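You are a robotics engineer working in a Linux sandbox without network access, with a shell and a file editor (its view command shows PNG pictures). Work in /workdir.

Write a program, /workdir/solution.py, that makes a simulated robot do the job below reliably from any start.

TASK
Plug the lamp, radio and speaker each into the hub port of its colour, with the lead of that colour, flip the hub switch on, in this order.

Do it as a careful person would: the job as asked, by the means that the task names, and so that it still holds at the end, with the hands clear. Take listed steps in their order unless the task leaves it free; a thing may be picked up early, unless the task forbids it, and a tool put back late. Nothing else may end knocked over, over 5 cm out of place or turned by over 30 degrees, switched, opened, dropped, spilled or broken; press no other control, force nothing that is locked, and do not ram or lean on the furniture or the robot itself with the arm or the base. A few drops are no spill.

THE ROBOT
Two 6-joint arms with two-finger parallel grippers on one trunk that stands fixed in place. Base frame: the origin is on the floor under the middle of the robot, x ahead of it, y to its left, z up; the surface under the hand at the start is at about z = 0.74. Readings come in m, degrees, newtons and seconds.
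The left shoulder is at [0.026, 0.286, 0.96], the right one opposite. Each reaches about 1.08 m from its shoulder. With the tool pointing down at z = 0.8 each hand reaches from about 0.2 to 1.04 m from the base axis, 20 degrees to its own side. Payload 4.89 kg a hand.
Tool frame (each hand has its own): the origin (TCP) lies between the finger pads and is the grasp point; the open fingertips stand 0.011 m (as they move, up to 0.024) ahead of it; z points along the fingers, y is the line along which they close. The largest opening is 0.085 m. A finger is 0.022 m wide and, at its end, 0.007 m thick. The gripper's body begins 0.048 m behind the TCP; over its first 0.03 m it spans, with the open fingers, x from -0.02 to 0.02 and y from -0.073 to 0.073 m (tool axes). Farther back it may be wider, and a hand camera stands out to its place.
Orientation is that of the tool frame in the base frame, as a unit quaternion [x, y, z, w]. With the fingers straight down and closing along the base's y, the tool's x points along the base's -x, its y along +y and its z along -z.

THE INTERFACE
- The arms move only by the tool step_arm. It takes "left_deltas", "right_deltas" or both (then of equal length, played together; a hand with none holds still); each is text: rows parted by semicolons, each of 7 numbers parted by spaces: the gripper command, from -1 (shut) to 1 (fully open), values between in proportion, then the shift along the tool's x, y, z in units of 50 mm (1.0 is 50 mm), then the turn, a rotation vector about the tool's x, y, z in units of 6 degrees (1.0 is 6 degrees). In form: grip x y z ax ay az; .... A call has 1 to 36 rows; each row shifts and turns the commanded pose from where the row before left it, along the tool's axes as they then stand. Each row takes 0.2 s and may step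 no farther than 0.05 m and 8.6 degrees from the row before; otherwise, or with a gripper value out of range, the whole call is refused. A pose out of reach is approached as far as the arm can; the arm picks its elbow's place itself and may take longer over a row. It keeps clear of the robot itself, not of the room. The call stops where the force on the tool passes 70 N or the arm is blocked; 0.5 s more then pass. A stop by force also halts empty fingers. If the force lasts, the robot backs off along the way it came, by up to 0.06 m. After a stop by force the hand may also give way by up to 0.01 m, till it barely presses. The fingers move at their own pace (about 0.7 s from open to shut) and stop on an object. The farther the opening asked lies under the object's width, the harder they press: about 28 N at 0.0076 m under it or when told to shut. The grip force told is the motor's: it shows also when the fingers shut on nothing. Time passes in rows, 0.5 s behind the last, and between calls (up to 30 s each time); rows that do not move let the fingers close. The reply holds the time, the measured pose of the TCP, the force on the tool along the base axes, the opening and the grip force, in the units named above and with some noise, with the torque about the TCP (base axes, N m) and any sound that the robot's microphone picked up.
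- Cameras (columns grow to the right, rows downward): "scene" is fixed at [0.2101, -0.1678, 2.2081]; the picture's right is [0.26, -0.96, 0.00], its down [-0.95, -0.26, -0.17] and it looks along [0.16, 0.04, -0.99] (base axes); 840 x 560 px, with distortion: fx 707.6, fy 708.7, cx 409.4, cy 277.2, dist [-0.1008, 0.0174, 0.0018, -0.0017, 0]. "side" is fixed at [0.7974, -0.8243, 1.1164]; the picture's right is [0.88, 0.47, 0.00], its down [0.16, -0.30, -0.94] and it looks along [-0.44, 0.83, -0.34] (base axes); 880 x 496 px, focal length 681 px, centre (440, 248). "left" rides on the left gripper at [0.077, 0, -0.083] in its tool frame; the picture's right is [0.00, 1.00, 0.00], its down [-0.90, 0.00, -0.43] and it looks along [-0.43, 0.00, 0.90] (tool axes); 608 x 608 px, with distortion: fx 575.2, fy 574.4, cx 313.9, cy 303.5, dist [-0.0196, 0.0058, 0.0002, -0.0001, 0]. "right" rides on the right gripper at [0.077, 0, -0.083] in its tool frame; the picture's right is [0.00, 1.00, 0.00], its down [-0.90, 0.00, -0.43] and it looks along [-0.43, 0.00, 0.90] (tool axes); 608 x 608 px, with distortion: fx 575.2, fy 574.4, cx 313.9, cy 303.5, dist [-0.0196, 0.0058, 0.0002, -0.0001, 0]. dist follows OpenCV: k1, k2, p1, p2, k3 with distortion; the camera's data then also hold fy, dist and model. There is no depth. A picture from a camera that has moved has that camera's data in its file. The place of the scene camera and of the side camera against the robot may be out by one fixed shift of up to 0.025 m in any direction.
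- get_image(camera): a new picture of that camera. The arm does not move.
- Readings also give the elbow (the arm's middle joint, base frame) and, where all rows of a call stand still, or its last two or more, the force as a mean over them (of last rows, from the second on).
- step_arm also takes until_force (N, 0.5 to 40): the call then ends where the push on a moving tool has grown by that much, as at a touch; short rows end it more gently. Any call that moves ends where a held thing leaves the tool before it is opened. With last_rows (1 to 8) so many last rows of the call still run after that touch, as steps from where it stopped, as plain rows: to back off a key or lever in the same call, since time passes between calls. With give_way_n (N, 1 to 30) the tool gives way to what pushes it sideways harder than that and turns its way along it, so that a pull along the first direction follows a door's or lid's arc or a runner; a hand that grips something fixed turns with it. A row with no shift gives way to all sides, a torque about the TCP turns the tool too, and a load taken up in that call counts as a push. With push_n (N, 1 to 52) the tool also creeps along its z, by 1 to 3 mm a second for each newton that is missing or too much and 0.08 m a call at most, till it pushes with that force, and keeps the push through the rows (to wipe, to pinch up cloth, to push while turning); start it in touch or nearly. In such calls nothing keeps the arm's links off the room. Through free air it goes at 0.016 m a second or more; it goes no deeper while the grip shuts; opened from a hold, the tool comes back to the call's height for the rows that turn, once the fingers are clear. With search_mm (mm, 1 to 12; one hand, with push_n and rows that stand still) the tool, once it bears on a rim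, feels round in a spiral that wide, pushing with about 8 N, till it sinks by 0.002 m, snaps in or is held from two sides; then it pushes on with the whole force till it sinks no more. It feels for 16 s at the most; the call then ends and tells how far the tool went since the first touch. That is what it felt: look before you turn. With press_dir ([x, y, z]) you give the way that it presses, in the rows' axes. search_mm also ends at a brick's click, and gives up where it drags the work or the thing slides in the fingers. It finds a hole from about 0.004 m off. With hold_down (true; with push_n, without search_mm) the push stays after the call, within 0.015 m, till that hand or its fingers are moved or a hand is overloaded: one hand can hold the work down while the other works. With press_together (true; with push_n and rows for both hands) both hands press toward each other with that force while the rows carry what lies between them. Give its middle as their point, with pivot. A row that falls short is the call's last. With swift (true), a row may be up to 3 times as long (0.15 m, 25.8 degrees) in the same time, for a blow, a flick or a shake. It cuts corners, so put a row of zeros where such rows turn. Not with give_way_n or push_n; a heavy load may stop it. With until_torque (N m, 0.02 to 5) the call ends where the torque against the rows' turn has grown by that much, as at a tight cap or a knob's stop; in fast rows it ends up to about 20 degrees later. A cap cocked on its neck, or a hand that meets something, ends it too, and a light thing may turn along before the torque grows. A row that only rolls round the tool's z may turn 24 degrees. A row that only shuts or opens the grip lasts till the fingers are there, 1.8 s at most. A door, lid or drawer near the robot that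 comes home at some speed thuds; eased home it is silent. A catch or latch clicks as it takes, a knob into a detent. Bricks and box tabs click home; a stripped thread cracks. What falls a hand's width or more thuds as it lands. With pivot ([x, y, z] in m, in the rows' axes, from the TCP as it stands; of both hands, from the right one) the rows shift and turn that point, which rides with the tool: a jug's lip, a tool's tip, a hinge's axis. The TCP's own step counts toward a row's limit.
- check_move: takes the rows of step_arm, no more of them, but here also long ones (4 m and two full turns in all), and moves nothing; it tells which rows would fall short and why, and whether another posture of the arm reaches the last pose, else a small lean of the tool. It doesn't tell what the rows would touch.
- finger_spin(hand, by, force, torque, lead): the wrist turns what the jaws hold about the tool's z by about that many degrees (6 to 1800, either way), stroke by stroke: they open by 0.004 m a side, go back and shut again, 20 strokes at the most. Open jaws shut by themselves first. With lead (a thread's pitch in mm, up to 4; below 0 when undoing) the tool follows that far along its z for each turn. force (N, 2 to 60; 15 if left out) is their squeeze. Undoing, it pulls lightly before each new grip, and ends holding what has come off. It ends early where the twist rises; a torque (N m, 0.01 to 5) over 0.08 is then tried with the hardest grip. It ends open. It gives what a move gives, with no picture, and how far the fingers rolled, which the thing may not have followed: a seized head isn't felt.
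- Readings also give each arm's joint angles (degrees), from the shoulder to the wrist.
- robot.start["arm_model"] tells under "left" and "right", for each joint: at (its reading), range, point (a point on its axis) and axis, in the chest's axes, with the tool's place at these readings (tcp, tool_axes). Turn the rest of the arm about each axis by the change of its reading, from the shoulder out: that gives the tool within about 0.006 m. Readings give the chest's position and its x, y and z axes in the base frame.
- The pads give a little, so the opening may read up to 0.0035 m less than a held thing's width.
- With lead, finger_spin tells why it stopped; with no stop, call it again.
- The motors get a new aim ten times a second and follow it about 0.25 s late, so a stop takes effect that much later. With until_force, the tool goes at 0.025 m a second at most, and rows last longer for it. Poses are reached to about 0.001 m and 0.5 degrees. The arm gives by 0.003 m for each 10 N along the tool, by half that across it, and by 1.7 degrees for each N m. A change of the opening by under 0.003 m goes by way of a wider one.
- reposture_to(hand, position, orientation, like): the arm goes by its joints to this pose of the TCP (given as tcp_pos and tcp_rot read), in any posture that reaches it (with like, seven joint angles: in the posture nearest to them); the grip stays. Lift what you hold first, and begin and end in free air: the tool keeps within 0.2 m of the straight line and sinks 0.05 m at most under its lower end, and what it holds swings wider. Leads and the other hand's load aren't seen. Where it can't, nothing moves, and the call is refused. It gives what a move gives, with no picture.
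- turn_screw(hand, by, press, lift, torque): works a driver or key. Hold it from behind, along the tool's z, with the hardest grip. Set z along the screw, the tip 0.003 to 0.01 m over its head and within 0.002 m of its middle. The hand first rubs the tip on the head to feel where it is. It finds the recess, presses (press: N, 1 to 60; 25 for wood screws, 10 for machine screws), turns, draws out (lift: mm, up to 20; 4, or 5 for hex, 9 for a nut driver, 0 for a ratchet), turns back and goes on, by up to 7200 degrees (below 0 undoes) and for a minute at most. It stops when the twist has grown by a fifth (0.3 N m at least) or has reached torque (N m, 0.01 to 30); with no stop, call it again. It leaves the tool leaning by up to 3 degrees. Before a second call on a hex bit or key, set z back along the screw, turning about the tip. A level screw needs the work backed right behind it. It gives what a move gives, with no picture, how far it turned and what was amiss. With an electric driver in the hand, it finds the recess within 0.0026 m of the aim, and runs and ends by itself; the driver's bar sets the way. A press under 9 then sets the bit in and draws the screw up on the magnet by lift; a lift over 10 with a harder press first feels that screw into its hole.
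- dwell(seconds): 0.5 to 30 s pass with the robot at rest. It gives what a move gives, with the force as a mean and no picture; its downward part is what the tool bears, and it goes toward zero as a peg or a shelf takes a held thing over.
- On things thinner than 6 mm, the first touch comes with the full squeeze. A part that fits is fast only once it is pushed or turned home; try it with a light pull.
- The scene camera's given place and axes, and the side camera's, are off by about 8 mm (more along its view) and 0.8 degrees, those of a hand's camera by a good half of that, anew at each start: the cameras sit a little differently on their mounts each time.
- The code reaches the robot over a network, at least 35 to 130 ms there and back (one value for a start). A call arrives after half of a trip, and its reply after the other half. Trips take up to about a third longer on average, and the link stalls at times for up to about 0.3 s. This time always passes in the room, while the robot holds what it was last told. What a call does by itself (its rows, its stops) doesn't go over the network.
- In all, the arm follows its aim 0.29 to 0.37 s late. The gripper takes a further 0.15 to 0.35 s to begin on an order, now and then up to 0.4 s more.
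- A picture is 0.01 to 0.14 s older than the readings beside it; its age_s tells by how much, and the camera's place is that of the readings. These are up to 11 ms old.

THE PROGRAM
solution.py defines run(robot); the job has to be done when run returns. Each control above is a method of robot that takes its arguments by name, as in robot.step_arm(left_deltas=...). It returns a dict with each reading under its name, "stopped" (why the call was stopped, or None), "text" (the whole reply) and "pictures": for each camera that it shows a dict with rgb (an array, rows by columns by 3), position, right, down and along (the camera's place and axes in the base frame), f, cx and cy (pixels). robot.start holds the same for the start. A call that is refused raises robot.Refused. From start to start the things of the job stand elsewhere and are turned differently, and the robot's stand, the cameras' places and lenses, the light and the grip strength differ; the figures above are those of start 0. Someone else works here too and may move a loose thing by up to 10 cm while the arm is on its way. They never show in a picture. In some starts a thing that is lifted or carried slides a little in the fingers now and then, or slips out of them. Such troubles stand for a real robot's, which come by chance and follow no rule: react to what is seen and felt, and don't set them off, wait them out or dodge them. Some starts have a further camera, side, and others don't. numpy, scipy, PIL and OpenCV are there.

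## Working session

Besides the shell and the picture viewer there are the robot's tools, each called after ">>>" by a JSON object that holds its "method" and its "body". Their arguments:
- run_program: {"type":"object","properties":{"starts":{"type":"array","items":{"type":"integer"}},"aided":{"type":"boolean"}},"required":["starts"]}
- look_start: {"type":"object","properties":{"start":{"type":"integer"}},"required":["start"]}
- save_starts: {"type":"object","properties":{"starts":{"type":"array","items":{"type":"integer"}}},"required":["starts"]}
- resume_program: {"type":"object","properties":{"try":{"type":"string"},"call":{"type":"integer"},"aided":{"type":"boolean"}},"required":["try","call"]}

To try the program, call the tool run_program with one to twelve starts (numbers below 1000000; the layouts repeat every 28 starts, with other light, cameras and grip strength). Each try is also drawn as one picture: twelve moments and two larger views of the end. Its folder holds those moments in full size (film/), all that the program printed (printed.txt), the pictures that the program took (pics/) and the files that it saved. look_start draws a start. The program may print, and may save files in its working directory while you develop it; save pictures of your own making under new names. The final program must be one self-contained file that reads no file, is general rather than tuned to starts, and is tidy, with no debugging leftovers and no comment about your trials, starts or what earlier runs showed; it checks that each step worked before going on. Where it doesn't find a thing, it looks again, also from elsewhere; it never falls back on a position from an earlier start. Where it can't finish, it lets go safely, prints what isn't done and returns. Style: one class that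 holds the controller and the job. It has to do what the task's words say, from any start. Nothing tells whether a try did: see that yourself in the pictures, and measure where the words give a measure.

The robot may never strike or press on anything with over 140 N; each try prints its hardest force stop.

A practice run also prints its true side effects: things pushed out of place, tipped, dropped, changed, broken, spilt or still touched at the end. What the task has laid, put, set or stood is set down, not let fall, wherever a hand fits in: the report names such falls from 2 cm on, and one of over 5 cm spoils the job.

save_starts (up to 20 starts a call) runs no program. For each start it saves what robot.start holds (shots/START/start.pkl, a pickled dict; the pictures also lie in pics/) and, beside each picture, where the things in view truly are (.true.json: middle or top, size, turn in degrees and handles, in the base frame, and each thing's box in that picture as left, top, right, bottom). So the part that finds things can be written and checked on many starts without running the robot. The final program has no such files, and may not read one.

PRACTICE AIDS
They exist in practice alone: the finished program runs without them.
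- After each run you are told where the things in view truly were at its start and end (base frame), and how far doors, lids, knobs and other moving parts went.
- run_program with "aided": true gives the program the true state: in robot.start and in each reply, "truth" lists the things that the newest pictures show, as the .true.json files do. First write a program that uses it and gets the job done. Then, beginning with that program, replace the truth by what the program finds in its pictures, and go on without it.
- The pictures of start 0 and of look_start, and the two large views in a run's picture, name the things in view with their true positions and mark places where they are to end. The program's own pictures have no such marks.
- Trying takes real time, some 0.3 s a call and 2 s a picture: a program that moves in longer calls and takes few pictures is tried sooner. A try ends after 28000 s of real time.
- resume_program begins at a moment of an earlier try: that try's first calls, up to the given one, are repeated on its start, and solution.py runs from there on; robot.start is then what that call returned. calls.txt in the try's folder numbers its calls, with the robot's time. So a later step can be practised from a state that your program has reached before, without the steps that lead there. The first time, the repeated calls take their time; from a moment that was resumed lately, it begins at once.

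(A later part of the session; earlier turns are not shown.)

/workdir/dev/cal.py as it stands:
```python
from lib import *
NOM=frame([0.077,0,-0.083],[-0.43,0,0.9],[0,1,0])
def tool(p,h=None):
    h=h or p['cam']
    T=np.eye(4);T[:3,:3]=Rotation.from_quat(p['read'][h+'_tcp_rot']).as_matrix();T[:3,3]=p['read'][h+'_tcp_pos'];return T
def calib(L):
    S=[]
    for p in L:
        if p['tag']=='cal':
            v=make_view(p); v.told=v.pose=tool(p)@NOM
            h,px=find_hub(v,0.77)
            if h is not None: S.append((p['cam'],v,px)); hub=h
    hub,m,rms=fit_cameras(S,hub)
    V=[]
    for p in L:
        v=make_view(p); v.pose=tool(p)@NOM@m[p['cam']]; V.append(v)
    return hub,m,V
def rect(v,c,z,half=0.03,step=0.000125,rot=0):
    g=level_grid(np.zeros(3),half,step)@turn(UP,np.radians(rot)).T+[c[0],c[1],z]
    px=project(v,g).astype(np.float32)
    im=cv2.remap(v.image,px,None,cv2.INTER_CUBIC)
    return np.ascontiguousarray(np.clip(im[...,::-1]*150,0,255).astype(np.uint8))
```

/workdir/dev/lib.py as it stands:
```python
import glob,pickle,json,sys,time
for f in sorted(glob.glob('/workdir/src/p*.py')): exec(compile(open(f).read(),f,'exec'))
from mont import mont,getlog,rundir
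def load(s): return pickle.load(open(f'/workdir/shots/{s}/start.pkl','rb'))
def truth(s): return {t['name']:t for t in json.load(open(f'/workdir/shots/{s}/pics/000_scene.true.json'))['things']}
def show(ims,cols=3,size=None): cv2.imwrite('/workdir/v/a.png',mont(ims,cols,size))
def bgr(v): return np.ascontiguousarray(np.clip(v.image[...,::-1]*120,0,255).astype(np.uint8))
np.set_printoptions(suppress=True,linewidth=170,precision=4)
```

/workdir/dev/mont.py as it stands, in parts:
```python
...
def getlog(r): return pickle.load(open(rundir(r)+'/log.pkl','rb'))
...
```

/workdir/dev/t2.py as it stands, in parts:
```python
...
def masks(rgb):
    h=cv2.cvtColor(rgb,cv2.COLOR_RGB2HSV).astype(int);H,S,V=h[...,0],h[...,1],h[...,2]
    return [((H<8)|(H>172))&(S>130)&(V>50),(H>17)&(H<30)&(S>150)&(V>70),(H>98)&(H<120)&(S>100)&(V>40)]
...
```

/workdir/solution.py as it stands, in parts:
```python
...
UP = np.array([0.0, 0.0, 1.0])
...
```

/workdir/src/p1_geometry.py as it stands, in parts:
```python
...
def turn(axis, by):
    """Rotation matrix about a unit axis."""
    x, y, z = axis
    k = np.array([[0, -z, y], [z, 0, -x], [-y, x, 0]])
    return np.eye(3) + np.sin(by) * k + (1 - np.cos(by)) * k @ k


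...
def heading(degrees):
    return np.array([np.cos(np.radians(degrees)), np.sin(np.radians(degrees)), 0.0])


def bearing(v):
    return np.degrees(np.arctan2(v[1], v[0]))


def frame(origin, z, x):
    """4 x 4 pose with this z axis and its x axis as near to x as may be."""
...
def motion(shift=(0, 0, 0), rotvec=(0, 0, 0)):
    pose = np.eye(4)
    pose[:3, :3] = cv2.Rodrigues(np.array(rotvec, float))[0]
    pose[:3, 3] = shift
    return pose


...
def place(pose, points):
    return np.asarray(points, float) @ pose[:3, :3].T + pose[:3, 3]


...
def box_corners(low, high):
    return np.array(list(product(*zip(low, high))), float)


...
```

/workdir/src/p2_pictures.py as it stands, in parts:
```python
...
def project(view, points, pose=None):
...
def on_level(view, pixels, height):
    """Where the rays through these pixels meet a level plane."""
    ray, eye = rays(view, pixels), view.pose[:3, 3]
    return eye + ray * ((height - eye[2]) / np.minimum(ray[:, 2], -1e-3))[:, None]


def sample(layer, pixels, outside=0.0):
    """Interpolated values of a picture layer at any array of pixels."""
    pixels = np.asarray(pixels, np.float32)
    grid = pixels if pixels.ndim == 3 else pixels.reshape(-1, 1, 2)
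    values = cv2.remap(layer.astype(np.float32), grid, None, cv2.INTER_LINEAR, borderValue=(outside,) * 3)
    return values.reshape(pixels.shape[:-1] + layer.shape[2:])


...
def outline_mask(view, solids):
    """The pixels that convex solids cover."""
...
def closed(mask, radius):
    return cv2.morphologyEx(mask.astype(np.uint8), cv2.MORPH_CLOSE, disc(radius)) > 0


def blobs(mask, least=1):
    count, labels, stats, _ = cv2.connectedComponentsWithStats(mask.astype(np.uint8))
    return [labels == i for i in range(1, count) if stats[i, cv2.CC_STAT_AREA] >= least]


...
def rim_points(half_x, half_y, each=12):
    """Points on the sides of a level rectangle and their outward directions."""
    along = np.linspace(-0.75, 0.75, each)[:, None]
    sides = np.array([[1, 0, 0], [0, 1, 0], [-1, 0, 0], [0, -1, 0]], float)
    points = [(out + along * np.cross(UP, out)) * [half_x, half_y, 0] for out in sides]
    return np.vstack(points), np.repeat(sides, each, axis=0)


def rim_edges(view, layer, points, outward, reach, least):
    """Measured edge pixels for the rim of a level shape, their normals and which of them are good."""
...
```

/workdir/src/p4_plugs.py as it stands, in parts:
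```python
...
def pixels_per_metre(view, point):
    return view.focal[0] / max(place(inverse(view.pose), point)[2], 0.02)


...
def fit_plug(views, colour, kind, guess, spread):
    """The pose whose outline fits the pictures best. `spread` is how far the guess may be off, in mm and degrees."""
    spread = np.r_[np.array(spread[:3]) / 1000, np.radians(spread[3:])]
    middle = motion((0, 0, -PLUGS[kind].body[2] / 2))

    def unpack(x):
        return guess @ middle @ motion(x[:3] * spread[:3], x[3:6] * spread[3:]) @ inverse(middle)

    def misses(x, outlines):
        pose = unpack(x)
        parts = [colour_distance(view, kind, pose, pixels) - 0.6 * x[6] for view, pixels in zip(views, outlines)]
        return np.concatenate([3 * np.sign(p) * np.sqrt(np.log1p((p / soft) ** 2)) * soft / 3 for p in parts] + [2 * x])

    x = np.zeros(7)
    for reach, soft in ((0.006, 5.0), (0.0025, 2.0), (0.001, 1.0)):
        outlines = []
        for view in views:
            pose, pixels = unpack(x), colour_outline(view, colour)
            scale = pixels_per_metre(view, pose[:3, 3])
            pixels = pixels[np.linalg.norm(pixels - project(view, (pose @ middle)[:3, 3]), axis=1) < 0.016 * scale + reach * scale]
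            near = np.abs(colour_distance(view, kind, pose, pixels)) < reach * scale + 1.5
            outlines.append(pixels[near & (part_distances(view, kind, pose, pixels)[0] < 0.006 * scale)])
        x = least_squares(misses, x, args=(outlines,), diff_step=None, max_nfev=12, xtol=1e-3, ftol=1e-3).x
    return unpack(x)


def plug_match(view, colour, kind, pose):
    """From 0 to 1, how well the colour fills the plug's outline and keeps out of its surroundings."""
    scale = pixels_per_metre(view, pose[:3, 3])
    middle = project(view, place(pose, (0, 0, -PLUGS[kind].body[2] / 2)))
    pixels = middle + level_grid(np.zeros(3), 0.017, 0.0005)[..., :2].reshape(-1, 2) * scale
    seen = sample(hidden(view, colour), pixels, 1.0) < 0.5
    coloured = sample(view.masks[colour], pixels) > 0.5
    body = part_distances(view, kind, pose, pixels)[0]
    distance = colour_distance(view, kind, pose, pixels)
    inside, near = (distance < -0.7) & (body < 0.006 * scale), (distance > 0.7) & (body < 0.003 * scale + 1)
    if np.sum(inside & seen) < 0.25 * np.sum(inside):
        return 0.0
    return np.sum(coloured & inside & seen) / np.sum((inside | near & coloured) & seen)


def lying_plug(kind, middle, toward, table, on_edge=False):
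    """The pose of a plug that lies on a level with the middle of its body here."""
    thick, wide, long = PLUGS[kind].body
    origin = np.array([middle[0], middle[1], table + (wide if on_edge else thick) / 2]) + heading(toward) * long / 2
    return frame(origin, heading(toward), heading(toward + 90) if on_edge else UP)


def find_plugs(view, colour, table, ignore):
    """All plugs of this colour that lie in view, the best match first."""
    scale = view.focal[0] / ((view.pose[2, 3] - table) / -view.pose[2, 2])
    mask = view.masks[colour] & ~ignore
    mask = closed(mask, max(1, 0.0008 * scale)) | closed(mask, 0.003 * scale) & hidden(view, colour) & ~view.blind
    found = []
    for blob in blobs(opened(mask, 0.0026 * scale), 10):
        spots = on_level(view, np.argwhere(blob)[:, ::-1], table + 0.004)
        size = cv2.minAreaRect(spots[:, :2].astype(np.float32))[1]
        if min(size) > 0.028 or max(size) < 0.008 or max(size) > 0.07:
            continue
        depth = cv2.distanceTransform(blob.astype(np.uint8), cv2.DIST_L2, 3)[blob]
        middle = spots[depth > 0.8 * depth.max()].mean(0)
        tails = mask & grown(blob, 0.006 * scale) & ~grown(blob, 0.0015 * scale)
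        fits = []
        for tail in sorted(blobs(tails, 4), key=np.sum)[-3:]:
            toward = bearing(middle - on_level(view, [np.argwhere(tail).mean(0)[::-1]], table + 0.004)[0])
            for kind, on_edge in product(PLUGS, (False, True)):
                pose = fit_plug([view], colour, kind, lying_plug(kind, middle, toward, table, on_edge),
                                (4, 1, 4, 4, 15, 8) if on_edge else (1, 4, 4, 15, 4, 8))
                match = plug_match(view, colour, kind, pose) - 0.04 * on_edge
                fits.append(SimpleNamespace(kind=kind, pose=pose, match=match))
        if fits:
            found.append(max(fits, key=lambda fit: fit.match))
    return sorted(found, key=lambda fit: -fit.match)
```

```bash
cd /workdir && python3 - <<'E'
p='/workdir/src/p4_plugs.py'; s=open(p).read()
a=s.index("        fits = []\n"); b=s.index("    return sorted(found")
s=s[:a]+'''        guesses = []
        for tail in sorted(blobs(tails, 4), key=np.sum)[-3:]:
            toward = bearing(middle - on_level(view, [np.argwhere(tail).mean(0)[::-1]], table + 0.004)[0])
            for kind, on_edge in product(PLUGS, (False, True)):
                pose = lying_plug(kind, middle, toward, table, on_edge)
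                guesses.append(SimpleNamespace(kind=kind, pose=pose, match=plug_match(view, colour, kind, pose)))
        fits = [guess for guess in sorted(guesses, key=lambda guess: -guess.match)[:3] if guess.match > 0.55]
        for fit in fits:
            fit.pose = fit_lying([view], colour, fit.kind, fit.pose, 1)
            fit.match = plug_match(view, colour, fit.kind, fit.pose) - 0.03 * abs(fit.pose[2, 1])
        if fits:
            found.append(max(fits, key=lambda fit: fit.match))
'''+s[b:]
s=s.replace('''def find_plugs(''','''def fit_lying(views, colour, kind, guess, rise):
    """fit_plug for a plug on the table, whose height may be off by `rise` mm."""
    flat = abs(guess[2, 0]) > 0.7
    return fit_plug(views, colour, kind, guess, (rise, 4, 4, 15, 4, 8) if flat else (4, rise, 4, 4, 15, 8))


def find_plugs(''')
s=s.replace("3 * np.sign(p) * np.sqrt(np.log1p((p / soft) ** 2)) * soft / 3","np.sign(p) * soft * np.sqrt(np.log1p((p / soft) ** 2))")
s=s.replace("diff_step=None, max_nfev=12","max_nfev=6")
s=s.replace("0.017, 0.0005","0.017, 0.0007")
open(p,'w').write(s)
E
cat > src/p5_devices.py <<'E'
# ---------------------------------------------------------------- devices

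def fit_socket(view, guess):
    """The pose of a device's socket from the edges of its bright rim, or None."""
    rim, outward = rim_points(*SOCKET_RIM)
    scale, pose = pixels_per_metre(view, guess[:3, 3]), guess
    for reach in (0.0014, 0.0007):
        pixels, normals, good = rim_edges(view, view.value, place(pose, rim), outward @ pose[:3, :3].T,
                                          round(reach * scale + 0.5), 0.12)
        if np.sum(good.reshape(4, -1).sum(1) >= 4) < 3:
            return None

        def misses(x):
            miss = project(view, place(pose @ motion((x[0], x[1], 0), (0, 0, x[2])), rim + outward * x[3])) - pixels
            return np.r_[np.sum(miss * normals, axis=1)[good], x[3] / 0.0002]

        x = least_squares(misses, np.zeros(4), x_scale=(1e-3, 1e-3, 0.1, 1e-3), loss="soft_l1", f_scale=0.5).x
        fitting = np.sum(np.abs(misses(x)) < 1.0)
        pose = pose @ motion((x[0], x[1], 0), (0, 0, x[2]))
    return pose if fitting > 0.55 * len(rim) else None


def find_sockets(view, colour, table):
    """Free sockets in view: bright rims on the dark top of a block in this colour."""
    height = table + DEVICES[colour].height
    scale = view.focal[0] / ((view.pose[2, 3] - height) / -view.pose[2, 2])
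    around = cv2.morphologyEx(view.value, cv2.MORPH_OPEN, np.ones((int(0.013 * scale) | 1,) * 2, np.uint8))
    bright = (view.value > 1.5 * around + 0.08) & (view.saturation < 0.35) & (around < 0.62) & ~view.blind
    found = []
    for blob in blobs(closed(bright, max(1, 0.0005 * scale)), 30e-6 * scale ** 2):
        hull = cv2.convexHull(np.argwhere(blob)[:, ::-1].astype(np.int32))[:, 0]
        middle, size, turned = cv2.minAreaRect(on_level(view, hull, height)[:, :2].astype(np.float32))
        if not (0.0055 < min(size) < 0.0105 and 0.011 < max(size) < 0.0175):
            continue
        pose = frame(np.array([*middle, height]), UP, heading(turned + 90 * (size[0] > size[1])))
        top = project(view, place(pose, rim_points(0.012, 0.016)[0]))
        block = outline_mask(view, [place(pose, box_corners((-0.03, -0.032, table - height), (0.03, 0.032, 0)))])
        solid = {name: np.sum(mask & block) for name, mask in view.masks.items()}
        dark = sample(view.value, top, 1.0) < 0.7 * np.median(view.value[blob])
        if dark.mean() > 0.7 and solid[colour] == max(solid.values()) and solid[colour] > 100e-6 * scale ** 2:
            found.append(fit_socket(view, pose))
    return [pose for pose in found if pose is not None]


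E
cat > dev/t11.py <<'E'
from cal import *
N={'red':'red lamp','yellow':'yellow radio','blue':'blue speaker'}
for r in ('9_4','9_19','9_26'):
    L=getlog(r); hub,m,V=calib(L)
    for colour in COLOURS:
        t=L[-1]['truth'][N[colour]]; o=[]; t0=time.time()
        for i,v in enumerate(V):
            for f in find_sockets(v,colour,0.74):
                e=turn(UP,-np.radians(t['yaw']+90))@(f[:3,3]-t['centre'])*1e3
                o.append(f"{i}:{e[0]:.1f},{e[1]:.1f},{(bearing(f[:3,0])-t['yaw']+180)%180-90:.1f}")
        print(r,colour,'%.1fs'%(time.time()-t0),*o)
E
cd dev && python3 t11.py; time python3 t10.py | cut -c1-100 | head -12
```

```text
9_4 red 0.8s 0:1.6,-1.2,1.2 4:2.2,0.3,0.6 6:2.8,0.4,0.8 11:2.4,0.1,0.7
9_4 yellow 0.7s 1:2.0,-0.7,0.5 13:3.1,-0.2,0.4
9_4 blue 0.6s 1:-1.1,0.3,-0.1 14:-0.2,0.1,0.3
9_19 red 0.7s 0:0.2,-2.8,-0.2 6:3.2,-0.5,-0.4
9_19 yellow 0.8s 1:-13.1,99.6,0.9 1:4.6,-1.2,0.5 13:2.9,-0.7,0.1 14:2.8,-0.3,0.4
9_19 blue 0.7s 1:1.4,-2.4,0.3 13:-0.0,-1.2,-0.8 14:-0.3,-0.6,-0.5
9_26 red 0.7s 0:2.7,0.7,0.5 6:3.1,0.0,0.4 12:3.1,-0.3,0.2
9_26 yellow 0.6s
9_26 blue 0.7s 1:-1.5,-1.2,0.6 13:-1.2,0.1,0.1 14:-0.7,0.1,0.3
9_4 0 r 0.7s A 0.99 [-1.8 -1.7 -0. ] -0
9_4 0 y 0.4s A 0.98 [-1.5 -1.5 -0. ] 0
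9_4 0 b 0.6s A 0.99 [-0.6 -2.4 -3. ] -1
9_4 1 r 2.4s C 0.99 [-0.1 -0.2 -0. ] -0 | C 0.69 [ 127.7 -262.3   -0. ] -21 | A 0.69 [ -16.4 -574.5 
9_4 1 y 0.4s C 0.99 [-0.6 -0.  -0. ] 1
9_4 1 b 0.4s C 0.99 [-0.   0.9 -0. ] -0
9_4 7 r 0.9s A 0.99 [-0.1 -0.1 -0.3] -0 | A 0.86 [ 108.6 -161.4    3.5] -147
9_4 7 y 0.0s 
9_4 7 b 0.3s A 0.96 [ 0.2 -2.1 -3.1] -1
9_4 15 r 0.4s C 0.99 [ 0.  -0.3 -0. ] -0
9_4 15 y 0.4s C 0.99 [-0.3  0.2 -0.1] 1
9_4 15 b 0.4s C 0.99 [ 0.1  0.8 -0.1] -0
real	0m32.168s
user	0m37.004s
sys	0m0.900s
```

```bash
cd /workdir/dev && cat > t12.py <<'E'
from cal import *
ims=[]
for r in ('9_19','9_26'):
    L=getlog(r); hub,m,V=calib(L)
    v=V[1]; im=bgr(v); ims.append(im)
    im=im.copy()
    for c,b in zip(COLOURS,((0,0,255),(0,255,255),(255,0,0))): im[v.masks[c]]=b
    ims.append(im)
show(ims,4,450)
import collections
for s in range(28):
    t=truth(s); h=np.array(t['hub switch']['centre'])+[0,0.08,0]
    f=lambda n:('%4d,%4d'%tuple(1e3*(np.array(t[n]['centre'])-h)[:2]) if n in t else '    ?    ')
    print('%2d'%s,'%.2f %5.2f'%tuple(h[:2]),'| dev',*[f(n)+' ' for n in('red lamp','yellow radio','blue speaker')],'| A',*[f(c+' lead usb-a plug')+' ' for c in COLOURS],'| C',*[f(c+' lead usb-c plug')+' ' for c in COLOURS])
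E
python3 t12.py
```

```text
 0 0.65  0.02 | dev   -9, 158      ?          ?      | A -136,  43   -65,  49  -165, 181  | C -127,-344    -5,-334  -228,-201 
 1 0.65 -0.03 | dev   66,  45      ?        21,-262  | A -109, 170   -80,  97  -171, 110  | C -187,-209   -63,-291  -201,-276 
 2 0.74 -0.03 | dev     ?          ?        24,-277  | A  -34, 148  -106, 152  -142, 127  | C -144,-200   -69,-234  -160,-261 
 3 0.65  0.02 | dev   62, 113      ?          ?      | A  -49,  37   -72, 147  -112, 174  | C -120,-344   -55,-240  -184,-207 
 4 0.74  0.07 | dev   85,  43      ?          ?      | A  -21, 162   -91, 150   -43,  81  | C -122,-211   -47,-232  -126,-287 
 5 0.65  0.12 | dev   81,  90      ?          ?      | A  -96,  51   -54, 158   -36, 107  | C  -79,-332  -155,-206   -71,-279 
 6 0.69  0.07 | dev   67, 106      ?          ?      | A  -53,  61  -132, 175  -199,  44  | C  -47,-327   -19,-196   -93,-329 
 7 0.65  0.07 | dev   68, 101      ?          ?      | A  -60,  45   -92, 175  -246,  44  | C  -76,-342   -35,-208  -133,-327 
 8 0.69  0.12 | dev     ?        21,-180      ?      | A  -73,  33  -129, 154   -45, 117  | C  -89,-353   -13,-194   -27,-270 
 9 0.65  0.12 | dev   35, 142      ?          ?      | A -112,  68  -114, 145   -55,  72  | C  -23,-309   -20,-229  -136,-305 
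10 0.65  0.07 | dev   69,  72    -9,-187      ?      | A -117,  89   -74, 160  -151,  90  | C -119,-299   -88,-228  -198,-295 
11 0.74  0.17 | dev  -11, 154      ?          ?      | A  -36,  30   -82, 162  -145, 126  | C  -98,-353  -104,-225  -210,-256 
12 0.69  0.12 | dev     ?          ?        33,-266  | A  -53,  37   -24, 161  -155, 119  | C  -44,-351  -100,-219  -215,-264 
13 0.65  0.12 | dev  -11, 149      ?          ?      | A  -55,  31    95,  64  -211,  49  | C   59,-328   -20,-306  -119,-326 
14 0.65  0.02 | dev   75,  57      ?          ?      | A -115, 167  -143,  59  -240,  97  | C  -42,-213   -91,-320  -164,-282 
15 0.65  0.07 | dev   60,  24      ?          ?      | A  -98,  70   -70, 180   -47, 103  | C -154,-314   -99,-207   -80,-282 
16 0.69  0.12 | dev     ?       -18,-189      ?      | A  -32,  74   -95,  87  -163,  88  | C -117,-300   -67,-297  -237,-292 
17 0.65  0.07 | dev     ?          ?        46,-264  | A -102,  61  -126, 153   -54, 108  | C  -69,-319   -90,-233  -139,-269 
18 0.65  0.07 | dev   26, 139      ?          ?      | A -113, 148   -45, 161  -168,  97  | C  -36,-218  -106,-218  -170,-290 
19 0.74  0.17 | dev   79, 127      ?          ?      | A  -23, 174   -27,  78  -261, 113  | C -118,-185   -59,-308  -141,-255 
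20 0.65  0.07 | dev  106,  57      ?          ?      | A  -77,  48   -86, 178  -246, 109  | C  -12,-331  -151,-204  -162,-268 
21 0.65 -0.03 | dev   87,  30      ?          ?      | A  -44,  46   -73, 104  -167,  24  | C  -36,-341   -67,-283  -189,-362 
22 0.65  0.12 | dev   34, 151   -22,-180    72,-265  | A -147, 185   -69,  97  -201,  48  | C -148,-203   -69,-290  -158,-336 
23 0.74  0.12 | dev     ?        47,-153      ?      | A  -43,  60   -69, 156  -143, 176  | C -145,-314    -4,-223  -218,-204 
24 0.65  0.02 | dev     ?       -19,-176      ?      | A  -58,  36    -7, 181  -107, 172  | C  -73,-350  -121,-183  -196,-205 
25 0.80  0.12 | dev     ?          ?        56,-257  | A -131,  37   -35,  82  -152, 117  | C  -95,-349   -57,-305  -193,-269 
26 0.69  0.12 | dev   64,  80      ?          ?      | A  -53,  32   -87, 129  -197, 114  | C   -2,-353   -57,-258  -168,-273 
27 0.69  0.02 | dev   56,  61      ?          ?      | A  -52,  67  -108, 126  -270, 148  | C  -13,-318   -99,-261  -153,-222 
```

View /workdir/v/a.png

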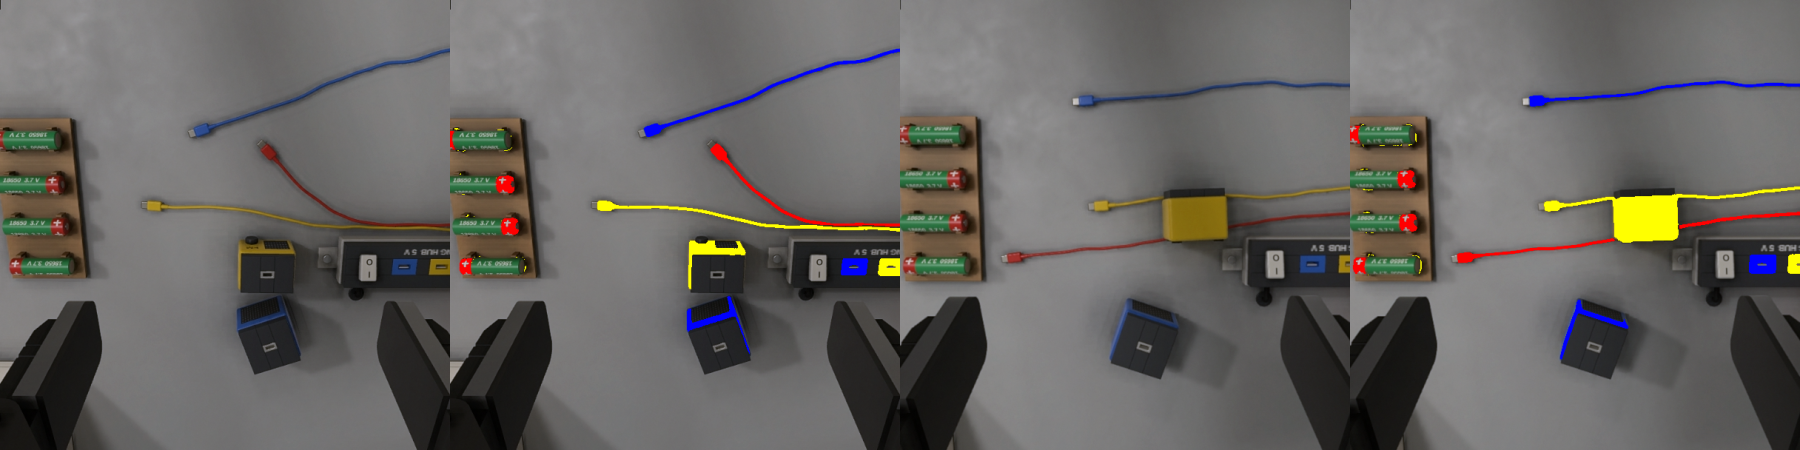

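```bash
cd /workdir/dev && cat > t12.py <<'E'
from cal import *
ims=[]
L=getlog('9_4'); hub,m,V=calib(L)
def grid(im,half,step):
    n=im.shape[0]
    for k in np.arange(-half,half+1e-6,0.01):
        q=int(round((k+half)/step)); l=12 if round(k*100)%5==0 else 5
        cv2.line(im,(q,0),(q,l),(0,255,0)); cv2.line(im,(0,q),(l,q),(0,255,0))
    return im
for i,z in ((4,0.77),(4,0.74)):
    im=rect(V[i],hub[:3,3]+[0,-0.02,0],z,0.125,0.0002)[400:900]
    for k in range(0,1251,50): cv2.line(im,(k,0),(k,12 if (k-725)%250==25 else 6),(0,255,0))
    cv2.line(im,(725,0),(725,500),(0,255,0)); cv2.line(im,(0,225),(1250,225),(0,255,0))
    ims.append(im)
show(ims,1)
E
python3 t12.py && echo ok
```

```text
ok
```

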